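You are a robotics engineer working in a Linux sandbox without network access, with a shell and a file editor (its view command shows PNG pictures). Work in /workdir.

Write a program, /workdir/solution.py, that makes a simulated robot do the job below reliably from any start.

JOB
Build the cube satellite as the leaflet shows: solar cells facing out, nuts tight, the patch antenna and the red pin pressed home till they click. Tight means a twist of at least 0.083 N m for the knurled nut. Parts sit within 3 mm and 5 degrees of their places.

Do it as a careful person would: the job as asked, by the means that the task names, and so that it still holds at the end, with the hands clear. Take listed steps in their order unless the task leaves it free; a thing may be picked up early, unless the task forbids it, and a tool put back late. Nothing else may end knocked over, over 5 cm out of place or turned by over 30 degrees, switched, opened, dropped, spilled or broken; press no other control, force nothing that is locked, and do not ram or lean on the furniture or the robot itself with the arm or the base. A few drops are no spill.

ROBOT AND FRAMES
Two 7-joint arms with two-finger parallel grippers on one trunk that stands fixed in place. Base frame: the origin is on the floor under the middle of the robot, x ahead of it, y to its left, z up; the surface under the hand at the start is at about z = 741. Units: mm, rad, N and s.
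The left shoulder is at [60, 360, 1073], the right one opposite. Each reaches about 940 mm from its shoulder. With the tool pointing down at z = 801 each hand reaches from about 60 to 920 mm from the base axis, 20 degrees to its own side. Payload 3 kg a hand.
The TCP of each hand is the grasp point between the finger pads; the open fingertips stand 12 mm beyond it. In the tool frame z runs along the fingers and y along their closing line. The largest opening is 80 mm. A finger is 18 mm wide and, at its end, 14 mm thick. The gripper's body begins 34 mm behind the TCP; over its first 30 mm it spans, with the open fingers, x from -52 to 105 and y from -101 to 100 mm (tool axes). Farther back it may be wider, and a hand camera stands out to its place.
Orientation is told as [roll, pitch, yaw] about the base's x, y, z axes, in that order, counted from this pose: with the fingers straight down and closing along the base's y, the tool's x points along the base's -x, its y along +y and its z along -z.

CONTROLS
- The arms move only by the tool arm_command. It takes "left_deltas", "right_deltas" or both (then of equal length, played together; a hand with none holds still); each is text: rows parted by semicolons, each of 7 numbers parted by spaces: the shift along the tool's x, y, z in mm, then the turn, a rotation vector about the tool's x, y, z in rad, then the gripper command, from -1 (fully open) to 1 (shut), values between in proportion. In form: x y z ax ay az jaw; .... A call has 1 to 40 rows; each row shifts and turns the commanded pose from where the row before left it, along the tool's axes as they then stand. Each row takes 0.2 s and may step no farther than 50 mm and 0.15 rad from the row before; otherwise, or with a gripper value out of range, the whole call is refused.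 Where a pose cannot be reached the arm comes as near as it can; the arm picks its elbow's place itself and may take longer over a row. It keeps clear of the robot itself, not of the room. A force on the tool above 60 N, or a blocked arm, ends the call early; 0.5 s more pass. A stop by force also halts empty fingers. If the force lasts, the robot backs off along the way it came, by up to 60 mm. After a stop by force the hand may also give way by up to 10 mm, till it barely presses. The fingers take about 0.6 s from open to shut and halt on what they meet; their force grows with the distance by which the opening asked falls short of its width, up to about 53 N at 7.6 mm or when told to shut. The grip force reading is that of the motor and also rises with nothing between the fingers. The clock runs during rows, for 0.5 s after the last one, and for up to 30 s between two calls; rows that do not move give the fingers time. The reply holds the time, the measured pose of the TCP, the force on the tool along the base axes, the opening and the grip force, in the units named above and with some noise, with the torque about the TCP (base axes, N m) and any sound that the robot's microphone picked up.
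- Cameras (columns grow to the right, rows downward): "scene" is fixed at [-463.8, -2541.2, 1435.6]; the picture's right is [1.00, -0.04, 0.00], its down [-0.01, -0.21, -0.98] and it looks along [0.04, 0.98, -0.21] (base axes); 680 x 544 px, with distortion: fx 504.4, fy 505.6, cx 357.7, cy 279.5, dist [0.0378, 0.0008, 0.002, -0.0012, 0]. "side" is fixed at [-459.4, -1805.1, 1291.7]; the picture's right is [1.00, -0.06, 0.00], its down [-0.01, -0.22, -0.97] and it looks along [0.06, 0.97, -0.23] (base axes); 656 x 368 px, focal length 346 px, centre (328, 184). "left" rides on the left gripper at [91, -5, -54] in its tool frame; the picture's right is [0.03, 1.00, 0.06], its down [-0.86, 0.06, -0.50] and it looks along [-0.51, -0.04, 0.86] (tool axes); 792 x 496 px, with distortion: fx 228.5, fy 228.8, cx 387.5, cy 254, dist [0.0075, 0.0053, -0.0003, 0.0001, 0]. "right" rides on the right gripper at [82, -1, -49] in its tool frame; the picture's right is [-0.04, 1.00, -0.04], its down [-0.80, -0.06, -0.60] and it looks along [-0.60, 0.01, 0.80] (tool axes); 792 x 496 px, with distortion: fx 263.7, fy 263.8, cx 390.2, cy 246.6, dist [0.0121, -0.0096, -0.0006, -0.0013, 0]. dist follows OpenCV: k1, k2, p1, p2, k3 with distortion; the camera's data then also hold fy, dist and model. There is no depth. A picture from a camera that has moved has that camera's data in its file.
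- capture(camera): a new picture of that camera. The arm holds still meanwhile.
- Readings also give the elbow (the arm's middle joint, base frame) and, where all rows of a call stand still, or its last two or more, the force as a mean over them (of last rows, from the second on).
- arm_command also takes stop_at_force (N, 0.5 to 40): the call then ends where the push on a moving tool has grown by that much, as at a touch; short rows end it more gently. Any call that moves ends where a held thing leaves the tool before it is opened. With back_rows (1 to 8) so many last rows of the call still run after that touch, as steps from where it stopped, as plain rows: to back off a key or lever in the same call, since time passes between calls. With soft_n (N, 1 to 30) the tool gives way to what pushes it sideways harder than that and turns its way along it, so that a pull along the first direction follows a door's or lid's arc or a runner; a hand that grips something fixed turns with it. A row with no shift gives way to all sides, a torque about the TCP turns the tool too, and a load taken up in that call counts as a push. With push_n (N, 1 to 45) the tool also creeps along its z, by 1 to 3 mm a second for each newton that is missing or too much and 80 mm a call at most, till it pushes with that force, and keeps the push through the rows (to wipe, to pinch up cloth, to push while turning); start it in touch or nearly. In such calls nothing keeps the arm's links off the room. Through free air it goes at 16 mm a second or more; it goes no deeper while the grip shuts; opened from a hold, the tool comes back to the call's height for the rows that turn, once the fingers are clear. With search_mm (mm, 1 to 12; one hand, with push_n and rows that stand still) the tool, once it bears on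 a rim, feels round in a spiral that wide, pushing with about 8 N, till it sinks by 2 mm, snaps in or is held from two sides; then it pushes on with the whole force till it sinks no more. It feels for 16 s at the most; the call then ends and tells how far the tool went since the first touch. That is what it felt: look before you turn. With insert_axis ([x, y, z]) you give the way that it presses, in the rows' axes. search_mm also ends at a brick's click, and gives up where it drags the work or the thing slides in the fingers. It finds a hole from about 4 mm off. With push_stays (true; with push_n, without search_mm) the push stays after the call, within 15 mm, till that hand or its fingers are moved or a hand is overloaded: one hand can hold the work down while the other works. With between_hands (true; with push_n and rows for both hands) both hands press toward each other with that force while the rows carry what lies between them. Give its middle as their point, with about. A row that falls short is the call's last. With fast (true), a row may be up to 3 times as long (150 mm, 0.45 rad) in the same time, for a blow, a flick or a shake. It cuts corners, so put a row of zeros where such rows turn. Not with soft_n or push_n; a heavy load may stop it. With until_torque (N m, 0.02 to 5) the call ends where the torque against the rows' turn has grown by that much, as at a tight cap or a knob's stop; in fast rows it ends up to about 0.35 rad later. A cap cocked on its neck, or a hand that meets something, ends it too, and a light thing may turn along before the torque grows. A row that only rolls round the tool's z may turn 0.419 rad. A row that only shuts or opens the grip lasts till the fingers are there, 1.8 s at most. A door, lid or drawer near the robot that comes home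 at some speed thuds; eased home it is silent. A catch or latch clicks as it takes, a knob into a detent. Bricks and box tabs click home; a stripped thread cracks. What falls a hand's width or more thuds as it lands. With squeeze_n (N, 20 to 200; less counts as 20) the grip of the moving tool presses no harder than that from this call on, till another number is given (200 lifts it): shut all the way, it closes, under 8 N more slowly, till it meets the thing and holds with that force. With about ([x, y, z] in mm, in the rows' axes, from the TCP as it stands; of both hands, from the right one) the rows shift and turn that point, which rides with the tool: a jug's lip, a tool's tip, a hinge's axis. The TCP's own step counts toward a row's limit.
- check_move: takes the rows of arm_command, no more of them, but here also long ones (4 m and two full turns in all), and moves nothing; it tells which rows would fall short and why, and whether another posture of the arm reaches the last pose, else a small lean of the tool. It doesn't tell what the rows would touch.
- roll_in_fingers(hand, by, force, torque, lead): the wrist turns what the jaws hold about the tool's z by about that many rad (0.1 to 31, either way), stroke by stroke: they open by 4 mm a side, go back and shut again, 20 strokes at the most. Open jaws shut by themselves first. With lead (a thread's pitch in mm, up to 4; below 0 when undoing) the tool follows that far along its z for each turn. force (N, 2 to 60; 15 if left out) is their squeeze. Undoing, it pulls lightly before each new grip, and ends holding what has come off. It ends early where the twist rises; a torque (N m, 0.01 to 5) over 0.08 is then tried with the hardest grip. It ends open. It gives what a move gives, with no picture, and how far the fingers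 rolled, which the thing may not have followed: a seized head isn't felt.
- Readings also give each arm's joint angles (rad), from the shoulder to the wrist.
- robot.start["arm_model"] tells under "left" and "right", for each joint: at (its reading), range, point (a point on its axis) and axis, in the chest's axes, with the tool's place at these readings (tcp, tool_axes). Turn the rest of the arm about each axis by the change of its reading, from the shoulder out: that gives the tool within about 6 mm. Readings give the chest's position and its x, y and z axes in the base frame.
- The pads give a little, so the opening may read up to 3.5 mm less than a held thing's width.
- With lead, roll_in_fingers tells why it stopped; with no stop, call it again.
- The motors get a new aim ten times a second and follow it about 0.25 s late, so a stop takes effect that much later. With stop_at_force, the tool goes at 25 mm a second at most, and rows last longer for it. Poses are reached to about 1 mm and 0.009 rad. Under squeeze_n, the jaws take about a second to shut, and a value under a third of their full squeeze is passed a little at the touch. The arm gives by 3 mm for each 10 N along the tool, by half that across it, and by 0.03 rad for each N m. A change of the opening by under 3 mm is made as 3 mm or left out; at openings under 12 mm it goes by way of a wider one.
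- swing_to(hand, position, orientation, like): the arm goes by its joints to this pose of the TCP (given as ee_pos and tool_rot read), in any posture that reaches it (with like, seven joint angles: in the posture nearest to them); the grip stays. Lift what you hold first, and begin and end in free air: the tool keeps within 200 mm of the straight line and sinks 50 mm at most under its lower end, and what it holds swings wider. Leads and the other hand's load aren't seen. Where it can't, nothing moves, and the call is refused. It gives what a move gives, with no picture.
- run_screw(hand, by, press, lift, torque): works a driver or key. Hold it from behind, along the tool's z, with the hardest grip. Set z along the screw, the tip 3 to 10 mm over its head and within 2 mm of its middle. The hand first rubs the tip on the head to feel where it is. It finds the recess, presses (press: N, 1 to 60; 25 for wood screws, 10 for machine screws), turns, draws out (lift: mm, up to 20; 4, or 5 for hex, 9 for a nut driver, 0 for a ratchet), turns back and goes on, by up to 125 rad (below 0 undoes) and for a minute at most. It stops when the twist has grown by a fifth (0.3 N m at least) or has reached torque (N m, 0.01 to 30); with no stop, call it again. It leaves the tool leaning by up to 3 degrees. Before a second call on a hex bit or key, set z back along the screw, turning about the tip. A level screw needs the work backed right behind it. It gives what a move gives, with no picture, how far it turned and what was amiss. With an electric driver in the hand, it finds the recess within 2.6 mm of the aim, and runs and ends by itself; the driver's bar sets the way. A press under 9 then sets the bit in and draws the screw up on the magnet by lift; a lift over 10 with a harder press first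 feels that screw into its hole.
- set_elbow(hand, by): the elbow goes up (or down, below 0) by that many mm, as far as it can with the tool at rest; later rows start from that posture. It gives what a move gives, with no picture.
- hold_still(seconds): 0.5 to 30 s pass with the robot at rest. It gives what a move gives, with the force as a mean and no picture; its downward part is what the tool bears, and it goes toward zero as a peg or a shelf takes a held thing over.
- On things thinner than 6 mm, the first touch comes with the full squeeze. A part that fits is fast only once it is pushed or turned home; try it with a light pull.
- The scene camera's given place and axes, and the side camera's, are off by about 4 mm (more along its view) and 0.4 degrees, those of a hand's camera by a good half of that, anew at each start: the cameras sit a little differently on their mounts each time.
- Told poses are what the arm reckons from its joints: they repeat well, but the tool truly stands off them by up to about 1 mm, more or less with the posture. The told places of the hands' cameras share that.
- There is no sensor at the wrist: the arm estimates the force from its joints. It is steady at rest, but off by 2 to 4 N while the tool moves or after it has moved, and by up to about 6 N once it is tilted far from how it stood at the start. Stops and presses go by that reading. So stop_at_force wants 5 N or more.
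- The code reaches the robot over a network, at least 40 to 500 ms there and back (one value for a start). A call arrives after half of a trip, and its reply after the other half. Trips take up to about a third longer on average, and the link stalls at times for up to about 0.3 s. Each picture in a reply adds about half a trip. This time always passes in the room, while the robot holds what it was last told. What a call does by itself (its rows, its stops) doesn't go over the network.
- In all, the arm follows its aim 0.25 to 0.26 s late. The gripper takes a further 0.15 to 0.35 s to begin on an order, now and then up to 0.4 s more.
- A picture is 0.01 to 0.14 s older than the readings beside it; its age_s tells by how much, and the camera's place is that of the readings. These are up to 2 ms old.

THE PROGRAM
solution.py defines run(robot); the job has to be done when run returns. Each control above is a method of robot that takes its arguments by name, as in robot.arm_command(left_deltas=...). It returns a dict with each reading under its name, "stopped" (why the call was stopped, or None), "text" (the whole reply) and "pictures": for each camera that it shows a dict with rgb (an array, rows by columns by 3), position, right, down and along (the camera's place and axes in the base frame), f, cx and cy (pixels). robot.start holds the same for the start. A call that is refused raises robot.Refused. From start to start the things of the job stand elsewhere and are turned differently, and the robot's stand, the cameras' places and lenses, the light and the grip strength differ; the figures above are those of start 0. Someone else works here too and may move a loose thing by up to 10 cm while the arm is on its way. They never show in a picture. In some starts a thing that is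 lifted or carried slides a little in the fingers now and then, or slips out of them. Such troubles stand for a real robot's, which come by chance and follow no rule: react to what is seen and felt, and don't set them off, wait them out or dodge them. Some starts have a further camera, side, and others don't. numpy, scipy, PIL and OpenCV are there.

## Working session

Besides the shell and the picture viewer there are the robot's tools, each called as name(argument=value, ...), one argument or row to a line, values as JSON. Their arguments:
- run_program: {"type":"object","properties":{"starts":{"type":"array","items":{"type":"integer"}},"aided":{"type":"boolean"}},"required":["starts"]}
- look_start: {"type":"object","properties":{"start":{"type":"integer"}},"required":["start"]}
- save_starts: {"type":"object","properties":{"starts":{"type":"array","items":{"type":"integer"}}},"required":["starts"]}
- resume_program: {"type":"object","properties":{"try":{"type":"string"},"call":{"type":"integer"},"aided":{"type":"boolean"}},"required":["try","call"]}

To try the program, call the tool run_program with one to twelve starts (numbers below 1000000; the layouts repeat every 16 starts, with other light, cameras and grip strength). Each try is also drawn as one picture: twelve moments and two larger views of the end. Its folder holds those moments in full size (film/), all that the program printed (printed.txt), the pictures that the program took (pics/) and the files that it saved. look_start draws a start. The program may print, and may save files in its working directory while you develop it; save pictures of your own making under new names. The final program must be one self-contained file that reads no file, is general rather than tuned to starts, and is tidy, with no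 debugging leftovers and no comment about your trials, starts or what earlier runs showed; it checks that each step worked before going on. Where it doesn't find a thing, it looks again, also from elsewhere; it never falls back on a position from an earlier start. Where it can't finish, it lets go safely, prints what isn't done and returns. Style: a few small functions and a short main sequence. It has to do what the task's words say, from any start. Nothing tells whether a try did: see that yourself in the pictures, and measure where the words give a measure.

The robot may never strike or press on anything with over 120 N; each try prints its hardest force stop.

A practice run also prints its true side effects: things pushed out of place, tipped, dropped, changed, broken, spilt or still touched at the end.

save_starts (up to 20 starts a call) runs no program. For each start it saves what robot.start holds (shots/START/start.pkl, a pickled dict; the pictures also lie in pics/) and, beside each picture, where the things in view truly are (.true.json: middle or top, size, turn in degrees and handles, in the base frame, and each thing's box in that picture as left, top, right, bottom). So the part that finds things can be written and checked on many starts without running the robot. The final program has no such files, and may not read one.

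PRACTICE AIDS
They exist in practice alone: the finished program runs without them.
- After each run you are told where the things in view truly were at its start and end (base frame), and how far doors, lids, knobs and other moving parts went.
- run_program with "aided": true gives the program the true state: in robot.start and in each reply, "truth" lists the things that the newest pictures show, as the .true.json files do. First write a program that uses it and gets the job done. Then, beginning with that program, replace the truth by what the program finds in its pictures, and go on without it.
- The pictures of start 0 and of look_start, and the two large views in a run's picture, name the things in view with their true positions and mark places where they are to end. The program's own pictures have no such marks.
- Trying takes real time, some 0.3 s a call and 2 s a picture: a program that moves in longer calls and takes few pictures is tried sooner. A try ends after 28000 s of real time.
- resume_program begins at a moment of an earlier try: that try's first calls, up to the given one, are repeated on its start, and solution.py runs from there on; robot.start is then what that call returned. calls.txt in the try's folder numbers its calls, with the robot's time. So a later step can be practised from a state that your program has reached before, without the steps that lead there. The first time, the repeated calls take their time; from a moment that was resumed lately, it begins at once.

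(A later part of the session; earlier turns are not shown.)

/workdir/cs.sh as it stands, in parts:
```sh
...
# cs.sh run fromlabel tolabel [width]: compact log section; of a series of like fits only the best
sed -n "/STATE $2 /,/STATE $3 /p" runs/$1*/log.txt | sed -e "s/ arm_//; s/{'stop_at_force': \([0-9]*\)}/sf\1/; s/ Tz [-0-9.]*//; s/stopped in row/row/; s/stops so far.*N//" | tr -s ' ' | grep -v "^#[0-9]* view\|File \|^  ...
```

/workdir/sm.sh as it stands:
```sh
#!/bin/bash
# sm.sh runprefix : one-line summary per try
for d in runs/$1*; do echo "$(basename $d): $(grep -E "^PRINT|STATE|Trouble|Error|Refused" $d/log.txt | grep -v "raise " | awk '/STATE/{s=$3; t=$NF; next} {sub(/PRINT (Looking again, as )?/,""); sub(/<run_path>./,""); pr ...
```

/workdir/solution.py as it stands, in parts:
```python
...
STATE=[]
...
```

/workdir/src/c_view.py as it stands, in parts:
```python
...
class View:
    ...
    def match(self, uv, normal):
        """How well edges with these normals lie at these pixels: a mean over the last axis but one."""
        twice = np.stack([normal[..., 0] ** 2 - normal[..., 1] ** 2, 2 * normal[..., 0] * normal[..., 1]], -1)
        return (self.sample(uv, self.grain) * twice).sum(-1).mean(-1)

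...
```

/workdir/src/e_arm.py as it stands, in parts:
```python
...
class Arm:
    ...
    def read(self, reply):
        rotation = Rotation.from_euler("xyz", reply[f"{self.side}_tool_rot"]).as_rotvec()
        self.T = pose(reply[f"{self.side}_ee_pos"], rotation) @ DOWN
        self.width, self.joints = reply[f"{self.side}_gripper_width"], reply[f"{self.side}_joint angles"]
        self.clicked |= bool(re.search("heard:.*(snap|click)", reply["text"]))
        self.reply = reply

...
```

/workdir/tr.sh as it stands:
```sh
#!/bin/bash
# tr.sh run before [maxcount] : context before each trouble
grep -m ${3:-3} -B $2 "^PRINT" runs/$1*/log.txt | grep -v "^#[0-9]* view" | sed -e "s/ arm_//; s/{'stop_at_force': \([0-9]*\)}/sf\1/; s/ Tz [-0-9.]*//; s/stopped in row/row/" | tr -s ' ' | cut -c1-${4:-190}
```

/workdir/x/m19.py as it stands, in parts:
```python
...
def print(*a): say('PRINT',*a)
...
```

```bash
cd /workdir && ./sm.sh 045; ./tr.sh 045_start95 14 3 170 | grep -v "sightings\|genexpr"; grep -B6 -A3 "60 N\|force on the tool" runs/045_start116/log.txt | cut -c1-220 | head -30
```

```text
045_start105: [survey] red pin moved; [step1] Trouble: a thing slipped from the fingers; [step16] patch antenna does not go in; [step17] done; real 1678
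045_start111: [survey] red pin moved; [step10] red pin moved; [step15] red pin moved; [step15] red pin moved; [step15] red pin moved; [step15] red pin moved; [step17] done; real 1860
045_start113: [step2] Trouble: a thing slipped from the fingers; [step10] rack moved; [step17] rack left; [step17] done; [step17] Not done: putting the rack back; real 1789
045_start114: [step16] patch antenna moved; [step17] done; real 1065
045_start115: [step15] red pin moved; [step17] done; real 1259
045_start116: [step17] done; real 1296
045_start117: [survey] red pin moved; [step17] done; real 1316
045_start95: [step2] computer board moved; [step7] Trouble: a thing slipped from the fingers; [step7] solar panel is not in its slot; [step7] solar panel is not in its slot; [step7] solar panel is not in its slot; [step7] solar panel is not in its slot; [step7] solar panel is not in its slot; [step7] solar panel is not in its slot; [step7] solar panel is not in its slot; [step7] STOPPED the troubles do not end; [step7] Not done: solar panel; [step7] Not done: solar panel; [step7] Not done: solar panel; [step7] Not done: antenna
 fit 89 looks_seated spacer bar [32] sup 0.75 at [698.65 33.27 768.95] 16.1 moved [-0.19 -0.3 1.24] [ 0.08 0.01 -0.05]
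 true satellite frame [670.0, 21.0, 807.0] 16.0 0 [745.0, 869.0]
 true spacer bar [638.0, 12.0, 782.0] -164.0 0 [768.0, 795.0]
 true spacer bar [699.0, 33.0, 782.0] 16.0 0 [768.0, 795.0]
 true spacer bar [855.0, 252.0, 762.0] 155.0 0 [749.0, 776.0]
 true spacer bar [886.0, 213.0, 762.0] -5.0 0 [749.0, 776.0]
=== STATE step2 call 122 t 262.3 216.0 real 383
#123 l [ 698.7 34.1 1000.1] F [-1. -0.2 0.7] w 79.9 0.1 q0.7,0.5 
#124 l [ 419.6 480.2 1080.5] F [ 0.1 -0.9 0.9] w 79.9 0.1 q-0.5,0.2 
#125 r [ 815.6 -501.7 810.3] F [ 0.3 -1.8 0.6] w 64.7 0.1 q1.1,-0.4 
 fit 90 follow computer board [33] sup 0.05 at [ 815.43 -501.39 748.62] -96.4 moved [ 0.15 0.06 -0.09] [-0. -0. 0.21]
 fit 91 follow computer board [33] sup 0.09 at [ 814.92 -496.76 748.58] -95.9 moved [-4.39 -0.98 -0.13] [-0. 0. 0.72]
PRINT Trouble: the computer board is not where it was expected
--
 fit 535 panel_in_slot solar panel [53] sup 0.11 at [ 747.27 -192.53 749.2 ] -131.9 moved [0.43 0.04 0.01] [-0.06 0. -0.01]
 fit 536 panel_in_slot solar panel [53] sup 0.13 at [ 747.32 -192.47 749.2 ] -131.8 moved [0.37 0.03 0. ] [0.03 0. 0.04]
 fit 537 panel_in_slot solar panel [53] sup 0.12 at [ 747.3 -192.4 749.18] -131.9 moved [ 0.33 -0.03 -0.01] [ 0.45 -0. -0.03]
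 fit 538 panel_in_slot solar panel [53] sup 0.10 at [ 746.61 -193.26 749.2 ] -131.8 moved [-0.08 0.03 0. ] [-0.06 -0. 0. ]
 fit 539 panel_in_slot solar panel [53] sup 0.11 at [ 746.58 -193.28 749.19] -131.9 moved [-0.04 0.02 0. ] [ 0.05 0. -0.02]
 fit 540 panel_in_slot solar panel [53] sup 0.12 at [ 746.49 -193.3 749.19] -131.9 moved [ 0.03 -0.03 -0.01] [ 0.44 -0. -0.03]
 fit 541 panel_in_slot solar panel [53] sup 0.10 at [ 745.64 -194.35 749.2 ] -131.8 moved [-0.12 0.04 0. ] [-0.06 -0. 0. ]
 fit 542 panel_in_slot solar panel [53] sup 0.11 at [ 745.71 -194.25 749.19] -131.8 moved [-0.24 0.03 0. ] [ 0.03 -0. 0.03]
 fit 543 panel_in_slot solar panel [53] sup 0.11 at [ 745.83 -194.05 749.18] -131.9 moved [-0.46 -0.03 -0.01] [ 0.44 -0. -0.01]
#214 r [ 773.3 -163.3 884. ] F [ 0.2 -1. 0.2] w 32.3 0.1 q0.8,-0.4 
#215 r [ 773.8 -163. 865.1] F [ 1.4 0.8 -0.8] w 12.3 0.0 q0.9,-0.4 
#216 r sf10 [ 773.7 -163. 839.7] F [ 1.2 -1.1 0.4] w 12.3 0.0 q0.9,-0.3 
#217 r {'squeeze_n': 200} [ 773.7 -163. 839.8] F [ 1.4 -1.1 0.5] w 1.0 44.3 q0.9,-0.3 
#218 r [657.2 63.9 972.2] F [ 0.4 0.3 -0.2] w 0.0 31.6 q0.7,-0.4 row 14 (right hand): the held thing left the tool; the commanded pose is now the measured one
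PRINT Trouble: a thing slipped from the fingers
--
 fit 703 panel_in_slot solar panel [58] sup 0.05 at [ 749.84 -190.03 749.34] -131.9 moved [0.14 0.01 0. ] [-0.12 0. -0.03]
 fit 704 panel_in_slot solar panel [58] sup 0.05 at [ 750.03 -189.78 749.33] -131.9 moved [-0.18 -0.01 -0. ] [0.12 0. 0.02]
 fit 705 panel_in_slot solar panel [58] sup 0.09 at [ 748.65 -191.4 749.35] -132.0 moved [0.45 0.04 0.02] [-0.38 0. -0.1 ]
 fit 706 panel_in_slot solar panel [58] sup 0.04 at [ 749.09 -190.89 749.34] -131.9 moved [-0.22 0.03 0. ] [-0.24 -0. 0.01]
 fit 707 panel_in_slot solar panel [58] sup 0.04 at [ 748.98 -190.94 749.33] -131.9 moved [-0.11 -0.02 -0. ] [0.11 0. 0. ]
 fit 708 panel_in_slot solar panel [58] sup 0.10 at [ 747.9 -192.26 749.35] -131.9 moved [0.09 0.06 0.01] [-0.46 -0. 0.01]
 fit 709 panel_in_slot solar panel [58] sup 0.04 at [ 747.98 -192.09 749.34] -131.9 moved [-0.08 0. 0. ] [-0.03 -0. -0.01]
 fit 710 panel_in_slot solar panel [58] sup 0.04 at [ 747.94 -192.11 749.33] -131.9 moved [-0.04 -0.02 -0. ] [ 0.1 -0. -0.02]
 fit 711 panel_in_slot solar panel [58] sup 0.08 at [ 746.79 -193.49 749.35] -131.9 moved [0.25 0.05 0.02] [-0.41 0. -0.06]
 fit 712 panel_in_slot solar panel [58] sup 0.05 at [ 746.85 -193.34 749.33] -131.9 moved [ 0.1 -0.01 -0. ] [ 0.08 0. -0. ]
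 fit 713 panel_in_slot solar panel [58] sup 0.06 at [ 746.95 -193.2 749.33] -131.9 moved [-0.07 -0.03 -0.01] [0.2 0. 0. ]
 fit 714 panel_in_slot solar panel [58] sup 0.08 at [ 745.98 -194.38 749.35] -131.9 moved [-0.05 0.04 0.01] [-0.38 0. -0.06]
 fit 715 panel_in_slot solar panel [58] sup 0.05 at [ 746. -194.32 749.34] -131.9 moved [-0.1 0.01 0. ] [-0.11 -0. -0.01]
 fit 716 panel_in_slot solar panel [58] sup 0.06 at [ 745.99 -194.28 749.33] -131.9 moved [-0.13 -0.02 -0. ] [ 0.14 -0. -0. ]
PRINT Trouble: the solar panel is not in its slot
#366 r arm_  [560.3   2.2 939.2] F [-0.8 -0.8  2. ] Tz -0.13 w 0.0 33.5 q0.4,0.2 
#367 r arm_ {'stop_at_force': 8} [560.4   2.  886. ] F [0.6 0.4 1. ] Tz -0.09 w 0.0 33.5 q0.5,0.2 stopped in row 2 (right hand): FORCE
#368 r arm_ {'stop_at_force': 15} [560.5   2.1 885.8] F [-0.8 -0.2  1.5] Tz -0.09 w 0.0 33.7 q0.5,0.2 stopped in row 1 (right hand): FORCE
#369 r arm_  [560.3   2.2 888.8] F [-0.4  0.1 -0.4] Tz -0.2 w 0.0 33.7 q0.4,0.2 
#370 r arm_ {'stop_at_force': 28} [560.6   1.9 884.8] F [-1.8  1.   2.9] Tz -0.14 w 0.0 33.9 q0.5,0.2 stopped in row 1 (right hand): FORCE
#371 r arm_  [559.7   1.6 888.1] F [-0.9  0.1 -0.1] Tz -0.23 w 0.0 33.7 q0.4,0.2 
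#372 r arm_ {'stop_at_force': 40} [560.    1.3 880.9] F [-0.4 -0.2  1.6] Tz -0.04 w 1.3 4.3 q0.5,0.2 heard: snap | stops so far: 1, the hardest at 60 N | stopped in row 1 (right hand): the force on the tool passed its li
#373 r arm_  [560.7   2.2 882.8] F [-0.6 -0.1 -0.1] Tz -0.07 w 0.0 0.0 q0.5,0.2 stops so far: 1, the hardest at 60 N
#374 r arm_  [560.8   2.2 883.9] F [-0.2 -0.5 -0.8] Tz -0.14 w 0.0 0.0 q0.5,0.2 stops so far: 1, the hardest at 60 N
#375 r arm_  [560.4   1.6 939.9] F [-0.7  0.8 -0.9] Tz -0.14 w 0.0 0.1 q0.4,0.2 stops so far: 1, the hardest at 60 N
#376 r arm_  [560.4   1.7 939.8] F [-0.6  0.6 -0.8] Tz -0.05 w 80.0 0.0 q0.4,0.2 stops so far: 1, the hardest at 60 N
   true satellite frame [533.0, 23.0, 792.0] 52.0 0 [732.0, 852.0]
=== STATE step16 call 376 t 854.1 888.7 real 1236
#377 r arm_  [ 718.3 -345.8  794.6] F [0.1 0.6 1.2] Tz -0.05 w 54.1 0.0 q0.7,-0.1 stops so far: 1, the hardest at 60 N
#378 view 77 right
   fit 1188 follow patch antenna [77] sup 0.83 at [ 718.95 -345.1   735.78] 30.3 moved [-0.24  0.44  0.32] [-0.   -0.   -0.83]
   fit 1189 follow patch antenna [77] sup 0.83 at [ 718.94 -345.09  735.79] 30.4 moved [-0.24  0.45  0.33] [-0.   -0.   -0.77]
#379 r arm_  [ 718.9 -345.2  776.1] F [0.1 0.2 1. ] Tz -0.03 w 32.0 0.0 q0.8,-0.1 stops so far: 1, the hardest at 60 N
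#380 r arm_ {'stop_at_force': 10} [ 718.9 -345.4  750.7] F [ 0.6 -0.1  0.6] Tz -0.05 w 32.0 0.0 q0.8,-0.1 stops so far: 1, the hardest at 60 N
#381 r arm_ {'squeeze_n': 200} [ 718.9 -345.3  750.8] F [ 0.5 -0.1  0.5] Tz -0.01 w 22.7 47.4 q0.8,-0.1 stops so far: 1, the hardest at 60 N
#382 r arm_  [534.2  23.1 890.3] F [-1.4 -0.5  1.2] Tz -0.16 w 22.7 47.0 q0.4,0.3 stops so far: 1, the hardest at 60 N
#383 view 78 right
   fit 1190 firm patch antenna [78] sup 0.65 at [533.83  23.13 875.05] 141.7 moved [0.39 0.24 0.16] [-0.01  0.    0.04]
   fit 1191 follow frame [78] sup 0.38 at [533.42  22.54 730.98] 51.6 moved [-0.25 -0.01 -0.14] [ 0.    0.   -0.18]
--
   fit 1208 best_slid patch antenna [78] sup 0.17 at [533.32  23.58 869.04] 141.6 moved [0.03 0.19 0.09] [-0.08 -0.   -0.08]
   fit 1209 best_slid patch antenna [78] sup 0.18 at [533.95  23.1  868.96] 141.6 moved [0.27 0.19 0.06] [-0.12  0.19 -0.04]
   fit 1210 best_slid patch antenna [78] sup 0.18 at [534.61  22.53 868.96] 141.6 moved [0.44 0.22 0.08] [-0.07  0.15 -0.06]
   fit 1211 best_slid patch antenna [78] sup 0.29 at [533.55  23.57 864.77] 141.7 moved [-0.25  0.06 -1.16] [-0.09  0.67  0.02]
   fit 1212 best_slid patch antenna [78] sup 0.32 at [534.24  22.86 864.76] 141.6 moved [-0.1   0.19 -1.13] [-0.11 -0.94 -0.07]
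```

```bash
cd /workdir && python3 - <<'E'
import glob,re
n=0
for d in sorted(glob.glob('runs/0[2-4]*')):
    try: L=open(d+'/log.txt').read().split('\n')
    except: continue
    st=None; seen=False
    for i,l in enumerate(L):
        m=re.match('=== STATE (\S+)',l)
        if m: st=m.group(1); seen|=st=='step6'
        if st in('step6','step7','step8','step9') and 'left the tool' in l: print(d,st,l[:130])
    n+=seen
print(n)
E
```

```text
runs/037_start59 step7 #273 r arm_  [ 730.4 -131.4  946.9] F [-0.1 -1.8  0.4] Tz -0.16 w 0.0 24.2 q0.6,0.2 stopped in row 3 (right hand): the held thing 
runs/037_start59 step8 #307 r arm_  [ 764.8 -129.8  984.3] F [-0.1 -1.5  0.8] Tz -0.2 w 0.0 22.2 q0.7,0.4 stopped in row 4 (right hand): the held thing l
runs/043_start99 step6 #223 r arm_  [738.9 -66.1 987.8] F [-0.8  0.6 -0.5] Tz -0.07 w 0.0 30.4 q0.7,0.3 stopped in row 4 (right hand): the held thing lef
runs/045_start95 step7 #218 r arm_  [657.2  63.9 972.2] F [ 0.4  0.3 -0.2] Tz -0.11 w 0.0 31.6 q0.7,-0.4 stopped in row 14 (right hand): the held thing l
97<stdin>:8: SyntaxWarning: invalid escape sequence '\S'
```

```bash
cd /workdir && awk '/STATE step16/{f=1} f' runs/045_start105/log.txt | grep -v "best_slid\|^#[0-9]* view\|sightings\|<genexpr>\|find_frame_again\|is_seen" | sed -e "s/ arm_//; s/{'stop_at_force': \([0-9]*\)}/sf\1/; s/ Tz [-0-9.]*//; s/stopped in row/row/" | tr -s ' ' | grep "sf\|PRINT\|true\|firm\|squeeze" | cut -c1-170 | head -50; echo; grep "follow red pin\|^PRINT\|STATE" runs/045_start111/log.txt | tr -s ' ' | cut -c1-150
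```

```text
#413 r sf10 [ 707.4 -369.2 755.9] F [ 0.1 -1.8 1.3] w 32.6 0.1 q0.8,0.0 
#414 r {'squeeze_n': 200} [ 707.4 -369.2 756.1] F [ 0.4 -1.6 1.7] w 24.1 42.2 q0.8,0.0 
 fit 1120 firm patch antenna [89] sup 0.46 at [670. -24.92 886.35] -138.4 moved [ 0.01 -1.24 -0.24] [-0.03 -0.01 0.12]
 fit 1124 firm patch antenna [89, 90] sup 0.50 at [670.04 -24.9 886.33] -138.4 moved [-0.03 -1.23 -0.27] [-0.02 -0.02 0.14]
#421 r sf12 [665.6 -19.6 882.3] F [ 0.1 -2.4 1.9] w 24.1 43.2 q0.7,-0.4 row 2 (right hand): FORCE
 fit 1137 firm patch antenna [91] sup 0.36 at [669.01 -23.35 885.6 ] -138.3 moved [ 0. -0.16 -0.07] [-0.04 -0. 0.03]
 fit 1141 firm patch antenna [91, 92] sup 0.47 at [669.34 -23.62 885.63] -138.2 moved [-0.06 0.26 -0.03] [-0.04 -0.01 0.05]
#428 r sf12 [666.1 -19.7 882.7] F [ 1.3 -2.2 0.3] w 24.1 43.0 q0.7,-0.4 row 2 (right hand): FORCE
 fit 1154 firm patch antenna [93] sup 0.38 at [669.66 -23.32 885.54] -138.2 moved [ 0. -0.26 -0.09] [-0.03 -0. 0.02]
 fit 1158 firm patch antenna [93, 94] sup 0.52 at [669.96 -23.45 885.55] -138.2 moved [-0.14 0.03 -0.08] [-0.03 -0.02 0.06]
#435 r sf12 [668.5 -21.3 883.7] F [-0.1 -3.1 2.4] w 24.1 43.0 q0.7,-0.4 row 2 (right hand): FORCE
 fit 1171 firm patch antenna [95] sup 0.38 at [671.32 -23.42 885.81] -138.3 moved [ 0. -0.2 -0.06] [-0.02 0.01 -0.07]
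 fit 1175 firm patch antenna [95, 96] sup 0.47 at [671.5 -23.57 885.83] -138.2 moved [-0.03 0.03 -0.04] [-0.05 -0. -0.01]
#442 r sf12 [665.5 -19.8 881.8] F [-3. -1.3 11.3] w 24.1 43.0 q0.7,-0.4 
#443 r sf18 [665.4 -19.6 879.5] F [ 0.4 -1.1 2.3] w 24.1 43.0 q0.7,-0.4 row 6 (right hand): FORCE
 fit 1188 firm patch antenna [97] sup 0.56 at [670.43 -25.66 887.86] -138.2 moved [ 0. 0.46 -0.04] [-0.07 -0.01 0.07]
#447 r sf12 [666.3 -19.7 882.6] F [ 0.6 -1.2 2.2] w 24.1 43.0 q0.7,-0.4 row 2 (right hand): FORCE
 fit 1203 firm patch antenna [98] sup 0.53 at [669.75 -24.84 885.79] -138.3 moved [ 0. -0.01 -0.08] [-0.05 0. -0.06]
 fit 1207 firm patch antenna [98, 99] sup 0.53 at [669.9 -24.74 885.76] -138.4 moved [-0.17 0.02 -0.11] [-0.04 0.01 -0.17]
#454 r sf12 [664.9 -20.6 881.6] F [-0.3 -0.4 0.8] w 24.1 42.9 q0.7,-0.4 row 2 (right hand): FORCE
#457 r sf10 [ 707.8 -367.7 755.8] F [ 0.2 -0.7 3.2] w 24.1 43.5 q0.8,0.1 
PRINT Trouble: the patch antenna does not go in
#475 r sf10 [ 708.1 -367.6 754.8] F [ 0. -1.3 0.5] w 32.6 0.1 q0.9,0.5 
#476 r {'squeeze_n': 200} [ 708.1 -367.7 754.8] F [ 0. -1.3 0.3] w 24.1 43.4 q0.9,0.5 
 fit 1222 firm patch antenna [105] sup 0.31 at [669.41 -25.87 886.15] -138.2 moved [-0. -0.58 -0.09] [ 0.01 0. -0.05]
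 fit 1226 firm patch antenna [105, 106] sup 0.37 at [669.42 -25.85 886.13] -138.2 moved [-0.03 -0.59 -0.1 ] [ 0.01 0. -0.06]
#483 r sf12 [665.4 -19.8 881.1] F [ 0.7 -2.9 1.2] w 24.1 43.0 q0.7,0.1 row 2 (right hand): FORCE
 fit 1239 firm patch antenna [107] sup 0.43 at [668.83 -23.21 885.71] -138.1 moved [ 0. -1.23 -0.23] [ 0.01 -0.02 0.11]
 fit 1243 firm patch antenna [107, 108] sup 0.40 at [668.92 -23.31 885.72] -138.2 moved [ 0. -1.1 -0.21] [-0.03 -0. -0.01]
#490 r sf12 [666.2 -19.8 881.7] F [-0.8 -2.4 1.1] w 24.1 43.0 q0.7,0.1 row 2 (right hand): FORCE
 fit 1256 firm patch antenna [109] sup 0.43 at [669.69 -23.28 886.38] -138.1 moved [ 0. -0.22 0. ] [ 0.02 -0.02 0.09]
 fit 1260 firm patch antenna [109, 110] sup 0.46 at [669.72 -23.31 886.39] -138.1 moved [ 0. -0.18 0.01] [ 0. -0.03 0.16]
#497 r sf12 [669.4 -22.5 882.8] F [ 2.1 -1.9 0. ] w 24.1 43.0 q0.7,0.1 row 2 (right hand): FORCE
 fit 1273 firm patch antenna [111] sup 0.52 at [672.9 -25.4 886.2] -138.0 moved [-0. 0.85 0.05] [-0.07 -0.01 0.08]
 fit 1277 firm patch antenna [111, 112] sup 0.48 at [672.95 -25.45 886.22] -137.9 moved [-0. 0.92 0.07] [-0.06 -0.02 0.13]
#504 r sf12 [664.5 -19.8 877.2] F [ 0.9 -1.2 2.3] w 24.1 43.5 q0.7,0.1 heard: snap | row 2 (right hand): FORCE
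 true satellite frame [670.0, -25.0, 799.0] -138.0 0 [735.0, 862.0]
 true antenna deck [670.0, -25.0, 843.0] -138.0 0 [818.0, 867.0]
PRINT done

=== STATE survey call 31 t 63.0 44.9 real 176
 fit 4 follow red pin [16] sup 0.02 at [707.51 14.51 744.96] -65.5 moved [-0.04 -0.16 0. ] [0. 0. 0.71]
 fit 5 follow red pin [16] sup 0.02 at [706.38 12.13 744.98] -65.1 moved [ 1.68 -2.15 0.02] [0. 0. 1.1]
PRINT Trouble: the red pin is not where it was expected
=== STATE arranged call 76 t 228.3 204.2 real 442
=== STATE step0 call 92 t 234.6 264.0 real 471
=== STATE step1 call 107 t 296.0 270.3 real 497
=== STATE step2 call 120 t 322.6 270.3 real 519
=== STATE step3 call 135 t 328.4 357.1 real 549
=== STATE step4 call 150 t 389.7 363.4 real 576
=== STATE step5 call 166 t 425.3 415.8 real 615
=== STATE step6 call 180 t 431.1 459.2 real 647
=== STATE step7 call 196 t 497.2 510.4 real 711
=== STATE step8 call 212 t 547.4 560.3 real 769
=== STATE step9 call 228 t 596.1 609.3 real 836
=== STATE step10 call 244 t 646.9 659.9 real 907
 fit 986 follow red pin [62] sup 0.28 at [795.38 34.41 744.98] -56.9 moved [-0.23 -0.17 0.03] [-0. -0. -3.4]
 fit 987 follow red pin [62] sup 0.53 at [797.32 34.89 744.91] -52.5 moved [ 0.54 1.69 -0.03] [-0. -0. 1.]
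 fit 988 follow red pin [63] sup 0.02 at [620.2 170.15 745.11] 127.2 moved [ 0. -0.25 -0. ] [ 0. -0. 0.62]
 fit 989 follow red pin [63] sup 0.02 at [618.63 170.86 745.11] 126.7 moved [1.51 0.58 0. ] [-0. 0. 0.11]
PRINT Trouble: the red pin is not where it was expected
=== STATE step11 call 300 t 816.7 827.8 real 1133
=== STATE step12 call 314 t 859.4 833.4 real 1165
=== STATE step13 call 326 t 884.9 833.4 real 1194
=== STATE step14 call 341 t 916.5 906.8 real 1230
=== STATE step15 call 359 t 958.7 949.0 real 1277
 fit 1105 follow red pin [83] sup 0.12 at [777.46 82.4 745.14] 55.8 moved [-0.25 0.04 -0.01] [-0. -0. -0.24]
 fit 1106 follow red pin [83] sup 0.24 at [778.13 84.1 745.13] 56.0 moved [ 1.54 0.44 -0.02] [ 0. 0. -0.09]
PRINT Trouble: the red pin is not where it was expected
 fit 1107 follow red pin [88] sup 0.21 at [776.94 82.38 745.12] 55.8 moved [-0.2 0.25 -0.01] [ 0. 0. -0.27]
 fit 1108 follow red pin [88] sup 0.20 at [776.9 82.41 745.12] 55.9 moved [-0.19 0.3 -0.01] [-0. 0. -0.25]
PRINT Trouble: the red pin is not where it was expected
 fit 1113 follow red pin [95] sup 0.23 at [777.55 83.28 745.14] 56.6 moved [ 0.22 -0.13 -0.01] [ 0. -0. -0.86]
 fit 1114 follow red pin [95] sup 0.28 at [774.28 82.6 745.15] 57.6 moved [-2.11 2.26 0. ] [-0. -0. 0.06]
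PRINT Trouble: the red pin is not where it was expected
 fit 1115 follow red pin [100] sup 0.19 at [777.76 83. 745.2 ] 55.0 moved [ 0.25 0.07 -0.01] [ 0. -0. -1.29]
 fit 1116 follow red pin [100] sup 0.25 at [773.97 82.86 745.2 ] 57.3 moved [-1.97 3.15 -0.01] [-0. -0. 0.94]
PRINT Trouble: the red pin is not where it was expected
 fit 1117 follow red pin [105] sup 0.25 at [777.51 82.84 745.23] 56.1 moved [ 0.07 -0.04 0.02] [ 0. -0. -0.79]
 fit 1118 follow red pin [105] sup 0.32 at [778.89 87.57 745.25] 58.2 moved [4.79 1.39 0.04] [-0. 0. 1.33]
 fit 1119 follow red pin [106] sup 0.32 at [669.9 19.68 745.07] 57.5 moved [-0.32 -0.09 -0.04] [-0. -0. 0.56]
 fit 1120 follow red pin [106] sup 0.56 at [667.66 15.96 744.91] 57.0 moved [-4.66 -0.24 -0.2 ] [0. 0. 0.05]
 fit 1121 follow red pin [107] sup 0.51 at [667.32 16.38 744.84] 58.0 moved [ 0.17 0.52 -0.07] [-0. 0. 1.01]
 fit 1122 follow red pin [107] sup 0.51 at [667.31 16.4 744.84] 58.0 moved [ 0.18 0.53 -0.07] [-0. 0. 1.01]
=== STATE step16 call 452 t 1269.0 1237.2 real 1805
=== STATE step17 call 465 t 1302.0 1237.2 real 1860
PRINT done
```

```bash
cd /workdir; grep -l search_mm x/*.py src_ctx*/* | head
```

```text
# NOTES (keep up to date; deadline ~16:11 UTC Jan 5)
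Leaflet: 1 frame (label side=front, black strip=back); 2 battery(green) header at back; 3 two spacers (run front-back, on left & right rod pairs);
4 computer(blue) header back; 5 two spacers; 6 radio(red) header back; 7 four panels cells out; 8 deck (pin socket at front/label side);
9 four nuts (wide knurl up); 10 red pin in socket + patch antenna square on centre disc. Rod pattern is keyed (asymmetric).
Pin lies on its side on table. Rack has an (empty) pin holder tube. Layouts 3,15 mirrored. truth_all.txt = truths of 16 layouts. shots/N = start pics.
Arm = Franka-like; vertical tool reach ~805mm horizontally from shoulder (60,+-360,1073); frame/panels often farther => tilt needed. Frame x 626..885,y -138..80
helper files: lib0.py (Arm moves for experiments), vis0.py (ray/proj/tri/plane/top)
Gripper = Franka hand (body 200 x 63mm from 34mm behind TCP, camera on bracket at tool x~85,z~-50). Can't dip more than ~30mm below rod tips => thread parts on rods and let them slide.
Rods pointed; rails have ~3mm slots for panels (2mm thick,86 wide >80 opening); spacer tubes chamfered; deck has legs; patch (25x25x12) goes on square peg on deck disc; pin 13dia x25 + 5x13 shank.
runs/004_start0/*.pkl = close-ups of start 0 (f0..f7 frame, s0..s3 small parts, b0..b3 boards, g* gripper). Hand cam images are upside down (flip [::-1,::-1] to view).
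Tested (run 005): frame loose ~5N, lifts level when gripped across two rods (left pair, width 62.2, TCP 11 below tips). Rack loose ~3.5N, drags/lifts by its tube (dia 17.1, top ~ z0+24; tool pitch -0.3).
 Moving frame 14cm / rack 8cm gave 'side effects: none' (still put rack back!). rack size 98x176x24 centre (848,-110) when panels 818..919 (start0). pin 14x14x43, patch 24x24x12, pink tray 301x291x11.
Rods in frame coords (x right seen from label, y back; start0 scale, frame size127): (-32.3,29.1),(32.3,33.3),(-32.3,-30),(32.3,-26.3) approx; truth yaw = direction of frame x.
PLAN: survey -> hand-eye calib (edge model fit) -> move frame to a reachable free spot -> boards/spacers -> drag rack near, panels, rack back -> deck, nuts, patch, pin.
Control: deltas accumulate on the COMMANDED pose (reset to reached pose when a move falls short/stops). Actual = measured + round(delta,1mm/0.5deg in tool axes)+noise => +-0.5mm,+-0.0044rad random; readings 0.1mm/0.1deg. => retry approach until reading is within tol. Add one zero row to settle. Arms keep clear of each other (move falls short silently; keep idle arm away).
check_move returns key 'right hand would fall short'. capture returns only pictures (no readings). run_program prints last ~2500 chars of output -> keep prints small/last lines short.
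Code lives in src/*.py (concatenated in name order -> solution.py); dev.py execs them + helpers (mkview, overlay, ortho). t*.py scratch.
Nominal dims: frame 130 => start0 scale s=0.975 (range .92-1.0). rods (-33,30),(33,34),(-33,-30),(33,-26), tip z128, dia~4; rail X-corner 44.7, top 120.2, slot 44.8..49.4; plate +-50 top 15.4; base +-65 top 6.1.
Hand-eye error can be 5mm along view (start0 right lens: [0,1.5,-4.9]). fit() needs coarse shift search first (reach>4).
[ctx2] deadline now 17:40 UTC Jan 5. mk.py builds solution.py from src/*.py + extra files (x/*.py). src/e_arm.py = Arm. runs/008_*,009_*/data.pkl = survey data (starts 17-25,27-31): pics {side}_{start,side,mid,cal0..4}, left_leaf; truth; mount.
run_program output costs ~1.2k tokens per start. ~48 s per start for 15 pictures.
x/m13.py
```

```bash
cd /workdir && cat src/c_view.py src/b_shape.py; cat ov.py; ls runs/045_start111 | head -20
```

```text
# ---------------------------------------------------------------- pictures and edge fitting

@dataclass(eq=False)
class Thing:
    shape: Shape
    T: np.ndarray
    scale: float = 1.0
    kind: object = None
    support: float = 0.0

    def at(self, points):
        return apply(self.T, self.scale * np.asarray(points, float))

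    def local(self, points):
        return apply(inv(self.T), points) / self.scale


def grain_of(image):
    """Edge strength (up to 1) times the cosine and sine of twice the direction across the edge."""
    gx, gy = (cv2.Sobel(image, -1, *d) / 8 / (0.5 + image.mean(2, keepdims=True) / 200) for d in ((1, 0), (0, 1)))
    grain = np.dstack([(gx * gx - gy * gy).sum(2), 2 * (gx * gy).sum(2)])
    size = np.maximum(norm(grain), 1e-6)[..., None]
    return cv2.GaussianBlur(grain / size * size ** 0.5 / (size ** 0.5 + 12), (0, 0), 0.7)


class View:
    """One picture of a hand camera. `lens` holds the correction of the camera's told place."""

    def __init__(self, picture, lens, others=()):
        self.rgb, self.lens, self.others = picture["rgb"], lens, list(others)
        self.image = cv2.GaussianBlur(self.rgb.astype(np.float32), (0, 0), 0.7)
        self.told = shift(*picture["position"])
        axes = np.array([picture["right"], picture["down"], picture["along"]]).T
        self.told[:3, :3] = Rotation.from_matrix(axes).as_matrix()
        self.focal = np.array([picture["f"], picture.get("fy", picture["f"])])
        self.centre = np.array([picture["cx"], picture["cy"]])
        self.dist = np.array(picture.get("dist", np.zeros(5)), float)

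    @property
    def T(self):
        return self.told @ self.lens

    def pixels(self, points, T=None):
        c = apply(inv(self.T if T is None else T), points)
        x, y = (np.clip(c[..., i] / np.maximum(c[..., 2], 1e-3), -2.6, 2.6) for i in (0, 1))
        k1, k2, p1, p2, k3 = self.dist
        r2 = x * x + y * y
        gain = 1 + r2 * (k1 + r2 * (k2 + r2 * k3))
        uv = np.stack([x * gain + 2 * p1 * x * y + p2 * (r2 + 2 * x * x),
                       y * gain + p1 * (r2 + 2 * y * y) + 2 * p2 * x * y], -1) * self.focal + self.centre
        folded = (1 + r2 * (3 * k1 + r2 * (5 * k2 + 7 * r2 * k3)) < 0.3) | (r2 > 6.7)
        return np.where(folded[..., None], -1e3, uv)

    def rays(self, uv):
        flat = cv2.undistortPoints(np.reshape((uv - self.centre) / self.focal, (-1, 1, 2)), np.eye(3), self.dist)
        return unit(np.c_[flat[:, 0], np.ones(len(flat))] @ self.T[:3, :3].T)

    def sees(self, points, others=()):
        uv = self.pixels(points)
        seen = ((uv > 4) & (uv < np.array(self.rgb.shape[1::-1]) - 5)).all(-1)
        for thing in [*self.others, *others]:
            seen[seen] = ~thing.shape.hides(thing.local(points[seen]), thing.local(self.T[:3, 3]))
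        return seen

    def sample(self, uv, image=None):
        uv = uv.astype(np.float32)
        return cv2.remap(self.image if image is None else image, uv[..., 0], uv[..., 1], cv2.INTER_LINEAR,
                         borderMode=cv2.BORDER_REPLICATE)

    def outline(self, thing, others=()):
        """The thing's visible edge points (own axes), with their pixels and normals in the picture."""
        e = thing.shape.edges
        sight = thing.local(self.T[:3, 3]) - e[:, :3]
        points = e[:, :3] + e[:, 9:] * unit(np.cross(e[:, 3:6], sight))
        keep = (e[:, 6:9] * sight).sum(1) >= 0
        keep[keep] = self.sees(thing.at(points[keep]), [thing, *others])
        points = points[keep]
        uv = self.pixels(thing.at(points))
        along = self.pixels(thing.at(points + e[keep, 3:6])) - uv
        keep = norm(along) > 0.15
        return points[keep], uv[keep], unit(along[keep])[:, ::-1] * [1, -1]

    def unshaded(self):
        """The same view with only the hues of the picture."""
        view = copy(self)
        view.image = 600 * self.image / (self.image.sum(2, keepdims=True) + 30)
        view.grain = grain_of(view.image)
        return view

    @cached_property
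    def grain(self):
        return grain_of(self.image)

    @cached_property
    def clear(self):
        """1 where the hand and its load are not in the way."""
        uv = np.dstack(np.meshgrid(*(np.arange(1.5, size, 4) for size in self.rgb.shape[1::-1])))
        seen = self.sees(self.T[:3, 3] + 300 * self.rays(uv)).reshape(uv.shape[:2])
        return cv2.resize(ndimage.binary_erosion(seen).astype(np.float32), self.rgb.shape[1::-1])

    def match(self, uv, normal):
        """How well edges with these normals lie at these pixels: a mean over the last axis but one."""
        twice = np.stack([normal[..., 0] ** 2 - normal[..., 1] ** 2, 2 * normal[..., 0] * normal[..., 1]], -1)
        return (self.sample(uv, self.grain) * twice).sum(-1).mean(-1)

    def edges_moved(self, uv, normal, reach):
        """Offset (px) and weight along each normal, for the best shift of the whole outline."""
        moves = np.mgrid[-reach:reach + 1, -reach:reach + 1].reshape(2, -1).T
        some = slice(None, None, 1 + len(uv) // 300)
        score = self.match(uv[some] + moves[:, None], normal[some]) / (1 + (norm(moves) / reach / 3) ** 2)
        return normal @ moves[score.argmax()], np.full(len(uv), 4 * max(score.max(), 0) ** 2)

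    def edges_near(self, uv, normal, reach):
        """Offset (px) and weight of the clearest colour step along each normal."""
        steps = np.arange(-reach - 1.0, reach + 1.01, 0.5)
        line = uv[:, None] + steps[:, None] * normal[:, None]
        aside = normal[:, None, ::-1] * [1, -1]
        colour = sum(self.sample(line + k * aside) for k in (-1, 0, 1)) / 3
        slope = norm(colour[:, 2:] - colour[:, :-2]) / (0.5 + colour.mean((1, 2))[:, None] / 200)
        before, here, after = slope[:, :-2], slope[:, 1:-1], slope[:, 2:]
        peak = (here >= before) & (here > after)
        offset = steps[2:-2] + 0.25 * (after - before) / np.maximum(2 * here - before - after, 1e-6)
        worth = peak * here ** 2 / (here ** 2 + 10 ** 2)
        best = np.arange(len(uv)), (worth * np.sqrt(here) / (1 + (1.5 * offset / reach) ** 2)).argmax(1)
        return np.where(peak[best], offset[best], 0), worth[best]


FLAT, STANDING = (5, 5, 0.3, 1e-4, 1e-4, 0.3, 1e-5), (3, 3, 0.5, 1e-4, 1e-4, 0.05, 1e-5)
NEAR = (3, 3, 2, 2, 1.5, 1.5)
FAR, WIDE = (12, 5, *NEAR), (24, 8, 4, *NEAR)
SEEN, GLIMPSED = 0.4, 0.3


def fit(thing, views, spread=FLAT, reaches=FAR, others=(), axes=np.eye(3), lens_spread=(1e-6, 1e-6)):
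    """A copy of the thing, moved till its edges lie on those in the pictures, with the share that does as support.

    spread: how far it may stray from its given pose (shift and turn in these axes, scale).
    reaches: how far edges are looked for in each round (px). lens_spread: the same as spread, for the camera's place.
    """
    lens = views[0].lens
    given, given_lens = thing, lens.copy()
    sigma = np.r_[spread, np.repeat(lens_spread, 3)]
    state = np.zeros(13)
    for reach in reaches:
        H, g, agree = np.diag(sigma ** -2.0), -state / sigma ** 2, [np.zeros(5)]
        for view in views:
            points, uv, normal = view.outline(thing, others)
            if len(points) < 3:
                continue
            offset, worth = (view.edges_moved if reach > 4 else view.edges_near)(uv, normal, reach)
            J = edge_jacobian(view, thing, thing.at(points), normal)
            J[:, :6] = J[:, :6] @ np.kron(np.eye(2), axes)
            weight = worth / (1 + (reach <= 4) * (offset / (0.3 * reach)) ** 2) ** 2 / (0.4 + len(points) / 100)
            H += J.T @ (J * weight[:, None])
            g += J.T @ (weight * offset)
            agree.append(worth * (abs(offset) < 0.8))
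        state += np.linalg.solve(H, g)
        T = pose(given.T[:3, 3] + axes @ state[:3], axes @ state[3:6]) @ shift(*-given.T[:3, 3]) @ given.T
        thing = replace(given, T=T, scale=given.scale * (1 + state[6]), support=np.concatenate(agree).mean())
        lens[:] = given_lens @ pose(state[7:10], state[10:])
    return thing


def best_of(things):
    return max(things, key=lambda thing: thing.support)


def edge_jacobian(view, thing, points, normal):
    """How far edge points move along their normals per change of the thing's pose and scale, and of the lens."""
    uv = view.pixels(points)
    grad = np.stack([((view.pixels(points + 0.05 * axis) - uv) * normal).sum(1) / 0.05 for axis in (X, Y, Z)], 1)
    arm, R = points - thing.T[:3, 3], view.T[:3, :3]
    return np.c_[grad, np.cross(arm, grad), (arm * grad).sum(1),
                 -grad @ R, -np.cross(points - view.T[:3, 3], grad) @ R]


# ---------------------------------------------------------------- shapes as edges and solid boxes

class Shape:
    """Edge samples (point, tangent, side seen from, outline radius) and boxes that hide things."""

    def __init__(self, pitch=2.5):
        self.pitch, self.edges, self.boxes = pitch, np.zeros((0, 10)), np.zeros((0, 2, 3))

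    def add(self, points, tangent, side, radius=0.0):
        columns = [np.broadcast_to(c, points.shape) for c in (points, tangent, side)]
        self.edges = np.vstack([self.edges, np.hstack(columns + [np.full((len(points), 1), radius)])])
        return self

    def line(self, a, b, side=0.0, radius=0.0):
        a, b = np.array(a, float), np.array(b, float)
        n = max(1, round(norm(b - a) / self.pitch))
        return self.add(a + np.outer((np.arange(n) + 0.5) / n, b - a), unit(b - a), side, radius)

    def ring(self, x, y, z, r, side=0):
        """A level circle: all of it, or only its near (side 1) or far (side -1) half as seen."""
        angle = np.linspace(0, 2 * np.pi, max(12, 2 * round(np.pi * r / self.pitch)), endpoint=False)
        out = np.outer(np.cos(angle), X) + np.outer(np.sin(angle), Y)
        return self.add([x, y, z] + r * out, np.cross(Z, out), side * out)

    def rect(self, xs, ys, z, side=0):
        for sign, x, y in zip((-1, 1), sorted(xs), sorted(ys)):
            self.line((x, ys[0], z), (x, ys[1], z), side * sign * X)
            self.line((xs[0], y, z), (xs[1], y, z), side * sign * Y)
        return self

    def solid(self, xs, ys, zs):
        self.boxes = np.concatenate([self.boxes, [np.sort([xs, ys, zs]).T]])
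        return self

    def box(self, xs, ys, zs, plain=False):
        """A plain box has no visible edge between its top and its sides."""
        for x in xs:
            for y in ys:
                self.line((x, y, zs[0]), (x, y, zs[1]))
        return self.rect(xs, ys, zs[1], -plain).rect(xs, ys, zs[0], 1).solid(xs, ys, zs)

    def barrel(self, x, y, r, zs):
        for side in (-r, r):
            self.line((x, y, zs[0]), (x, y, zs[1]), radius=side)
        return self.solid((x - 0.7 * r, x + 0.7 * r), (y - 0.7 * r, y + 0.7 * r), zs)

    def drum(self, x, y, r, zs, plain=False):
        return self.ring(x, y, zs[1], r, -plain).ring(x, y, zs[0], r, 1).barrel(x, y, r, zs)

    def join(self, other, T=np.eye(4), edges=True):
        """Takes in another shape; its boxes stay along the axes."""
        if edges:
            e = other.edges
            turned = (e[:, 3:9].reshape(-1, 2, 3) @ T[:3, :3].T).reshape(-1, 6)
            self.edges = np.vstack([self.edges, np.hstack([apply(T, e[:, :3]), turned, e[:, 9:]])])
        middles, halves = apply(T, other.boxes.mean(1)), np.ptp(other.boxes, axis=1) @ T[:3, :3].T ** 2 / 2
        self.boxes = np.concatenate([self.boxes, np.stack([middles - halves, middles + halves], 1)])
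        return self

    @property
    def corners(self):
        return self.boxes[:, np.indices((2, 2, 2)).reshape(3, -1).T, [0, 1, 2]].reshape(-1, 3)

    @cached_property
    def radius(self):
        return norm(self.corners[:, :2]).max()

    def hides(self, points, eye):
        """Which points lie behind a box, as seen from the eye (all in the shape's own axes)."""
        with np.errstate(divide="ignore", invalid="ignore"):
            t = (self.boxes[None] + [[0.15], [-0.15]] - points[:, None, None]) / (eye - points)[:, None, None]
        enter, leave = t.min(2).max(2), t.max(2).min(2)
        return ((enter < leave) & (leave > 0) & (enter < 1)).any(1)


def hand_shape(opening):
    """The hand in tool axes, a little oversize."""
    hand = Shape().solid((-34, 31), (-104, 104), (-125, -35))
    for side in (-1, 1):
        inner = side * (opening / 2 - 1.5)
        hand.solid((-11, 11), (inner, inner + side * 19), (-12, 13))
        hand.solid((-13, 13), (inner + side * 2, inner + side * 31), (-40, -8))
    return hand


def lattice(xs, ys, zs):
    return np.stack(np.meshgrid(xs, ys, zs), -1).reshape(-1, 3).astype(float)


@lru_cache
def hand_skin(opening):
    """Points on the fingers, the hand, its camera and the wrist, in tool axes."""
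    finger = lattice(np.linspace(-9, 9, 6), np.linspace(0, 1, 7), np.linspace(-32, 12, 12))
    finger[:, 1] = opening / 2 + finger[:, 1] * (14 + 0.45 * np.maximum(-4 - finger[:, 2], 0))
    across, middle = np.linspace(-101, 101, 52), range(-32, 33, 4)
    return np.vstack([finger, finger * [1, -1, 1], lattice(middle, across, [-34]), lattice(range(36, 113, 4), middle, [-34]),
                      lattice([-32, 32], across, range(-106, -34, 8)), lattice(range(-53, -32, 4), middle, [-45]),
                      lattice([-53], middle, range(-101, -45, 8)), lattice([-60, 60], range(-48, 49, 8), range(-250, -100, 12))])
from dev import *
# ov.py RUN size cols items ; item = fit index (overlay) | vN (whole view) | cN (fit, no marks)
L=runlog(sys.argv[1]); n=int(sys.argv[2]); ims=[]
for a in sys.argv[4:]:
    if a[0]=='v': im=L['view'](int(a[1:])).rgb[::-1,::-1]; h,w=im.shape[:2]; ims.append(cv2.resize(im[:,(w-h)//2:(w+h)//2],(n,n))); continue
    f=L['fits'][int(a.lstrip('c'))]; v=L['view'](f['views'][-1]); v.others=v.others[:1]+[unpack(o) for o in f['others']]; ims.append(overlay(v,[unpack(f['thing'])],size=n,marks=a[0]!='c'))
save('v/t.png',grid(ims,int(sys.argv[3])))
calls.txt
film
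film.png
log.pkl
log.txt
pics
printed.txt
solution.py
states.pkl
```

```bash
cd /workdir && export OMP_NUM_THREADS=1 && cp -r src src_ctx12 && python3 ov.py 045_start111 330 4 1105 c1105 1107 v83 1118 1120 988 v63
```

```text
(no output)
```

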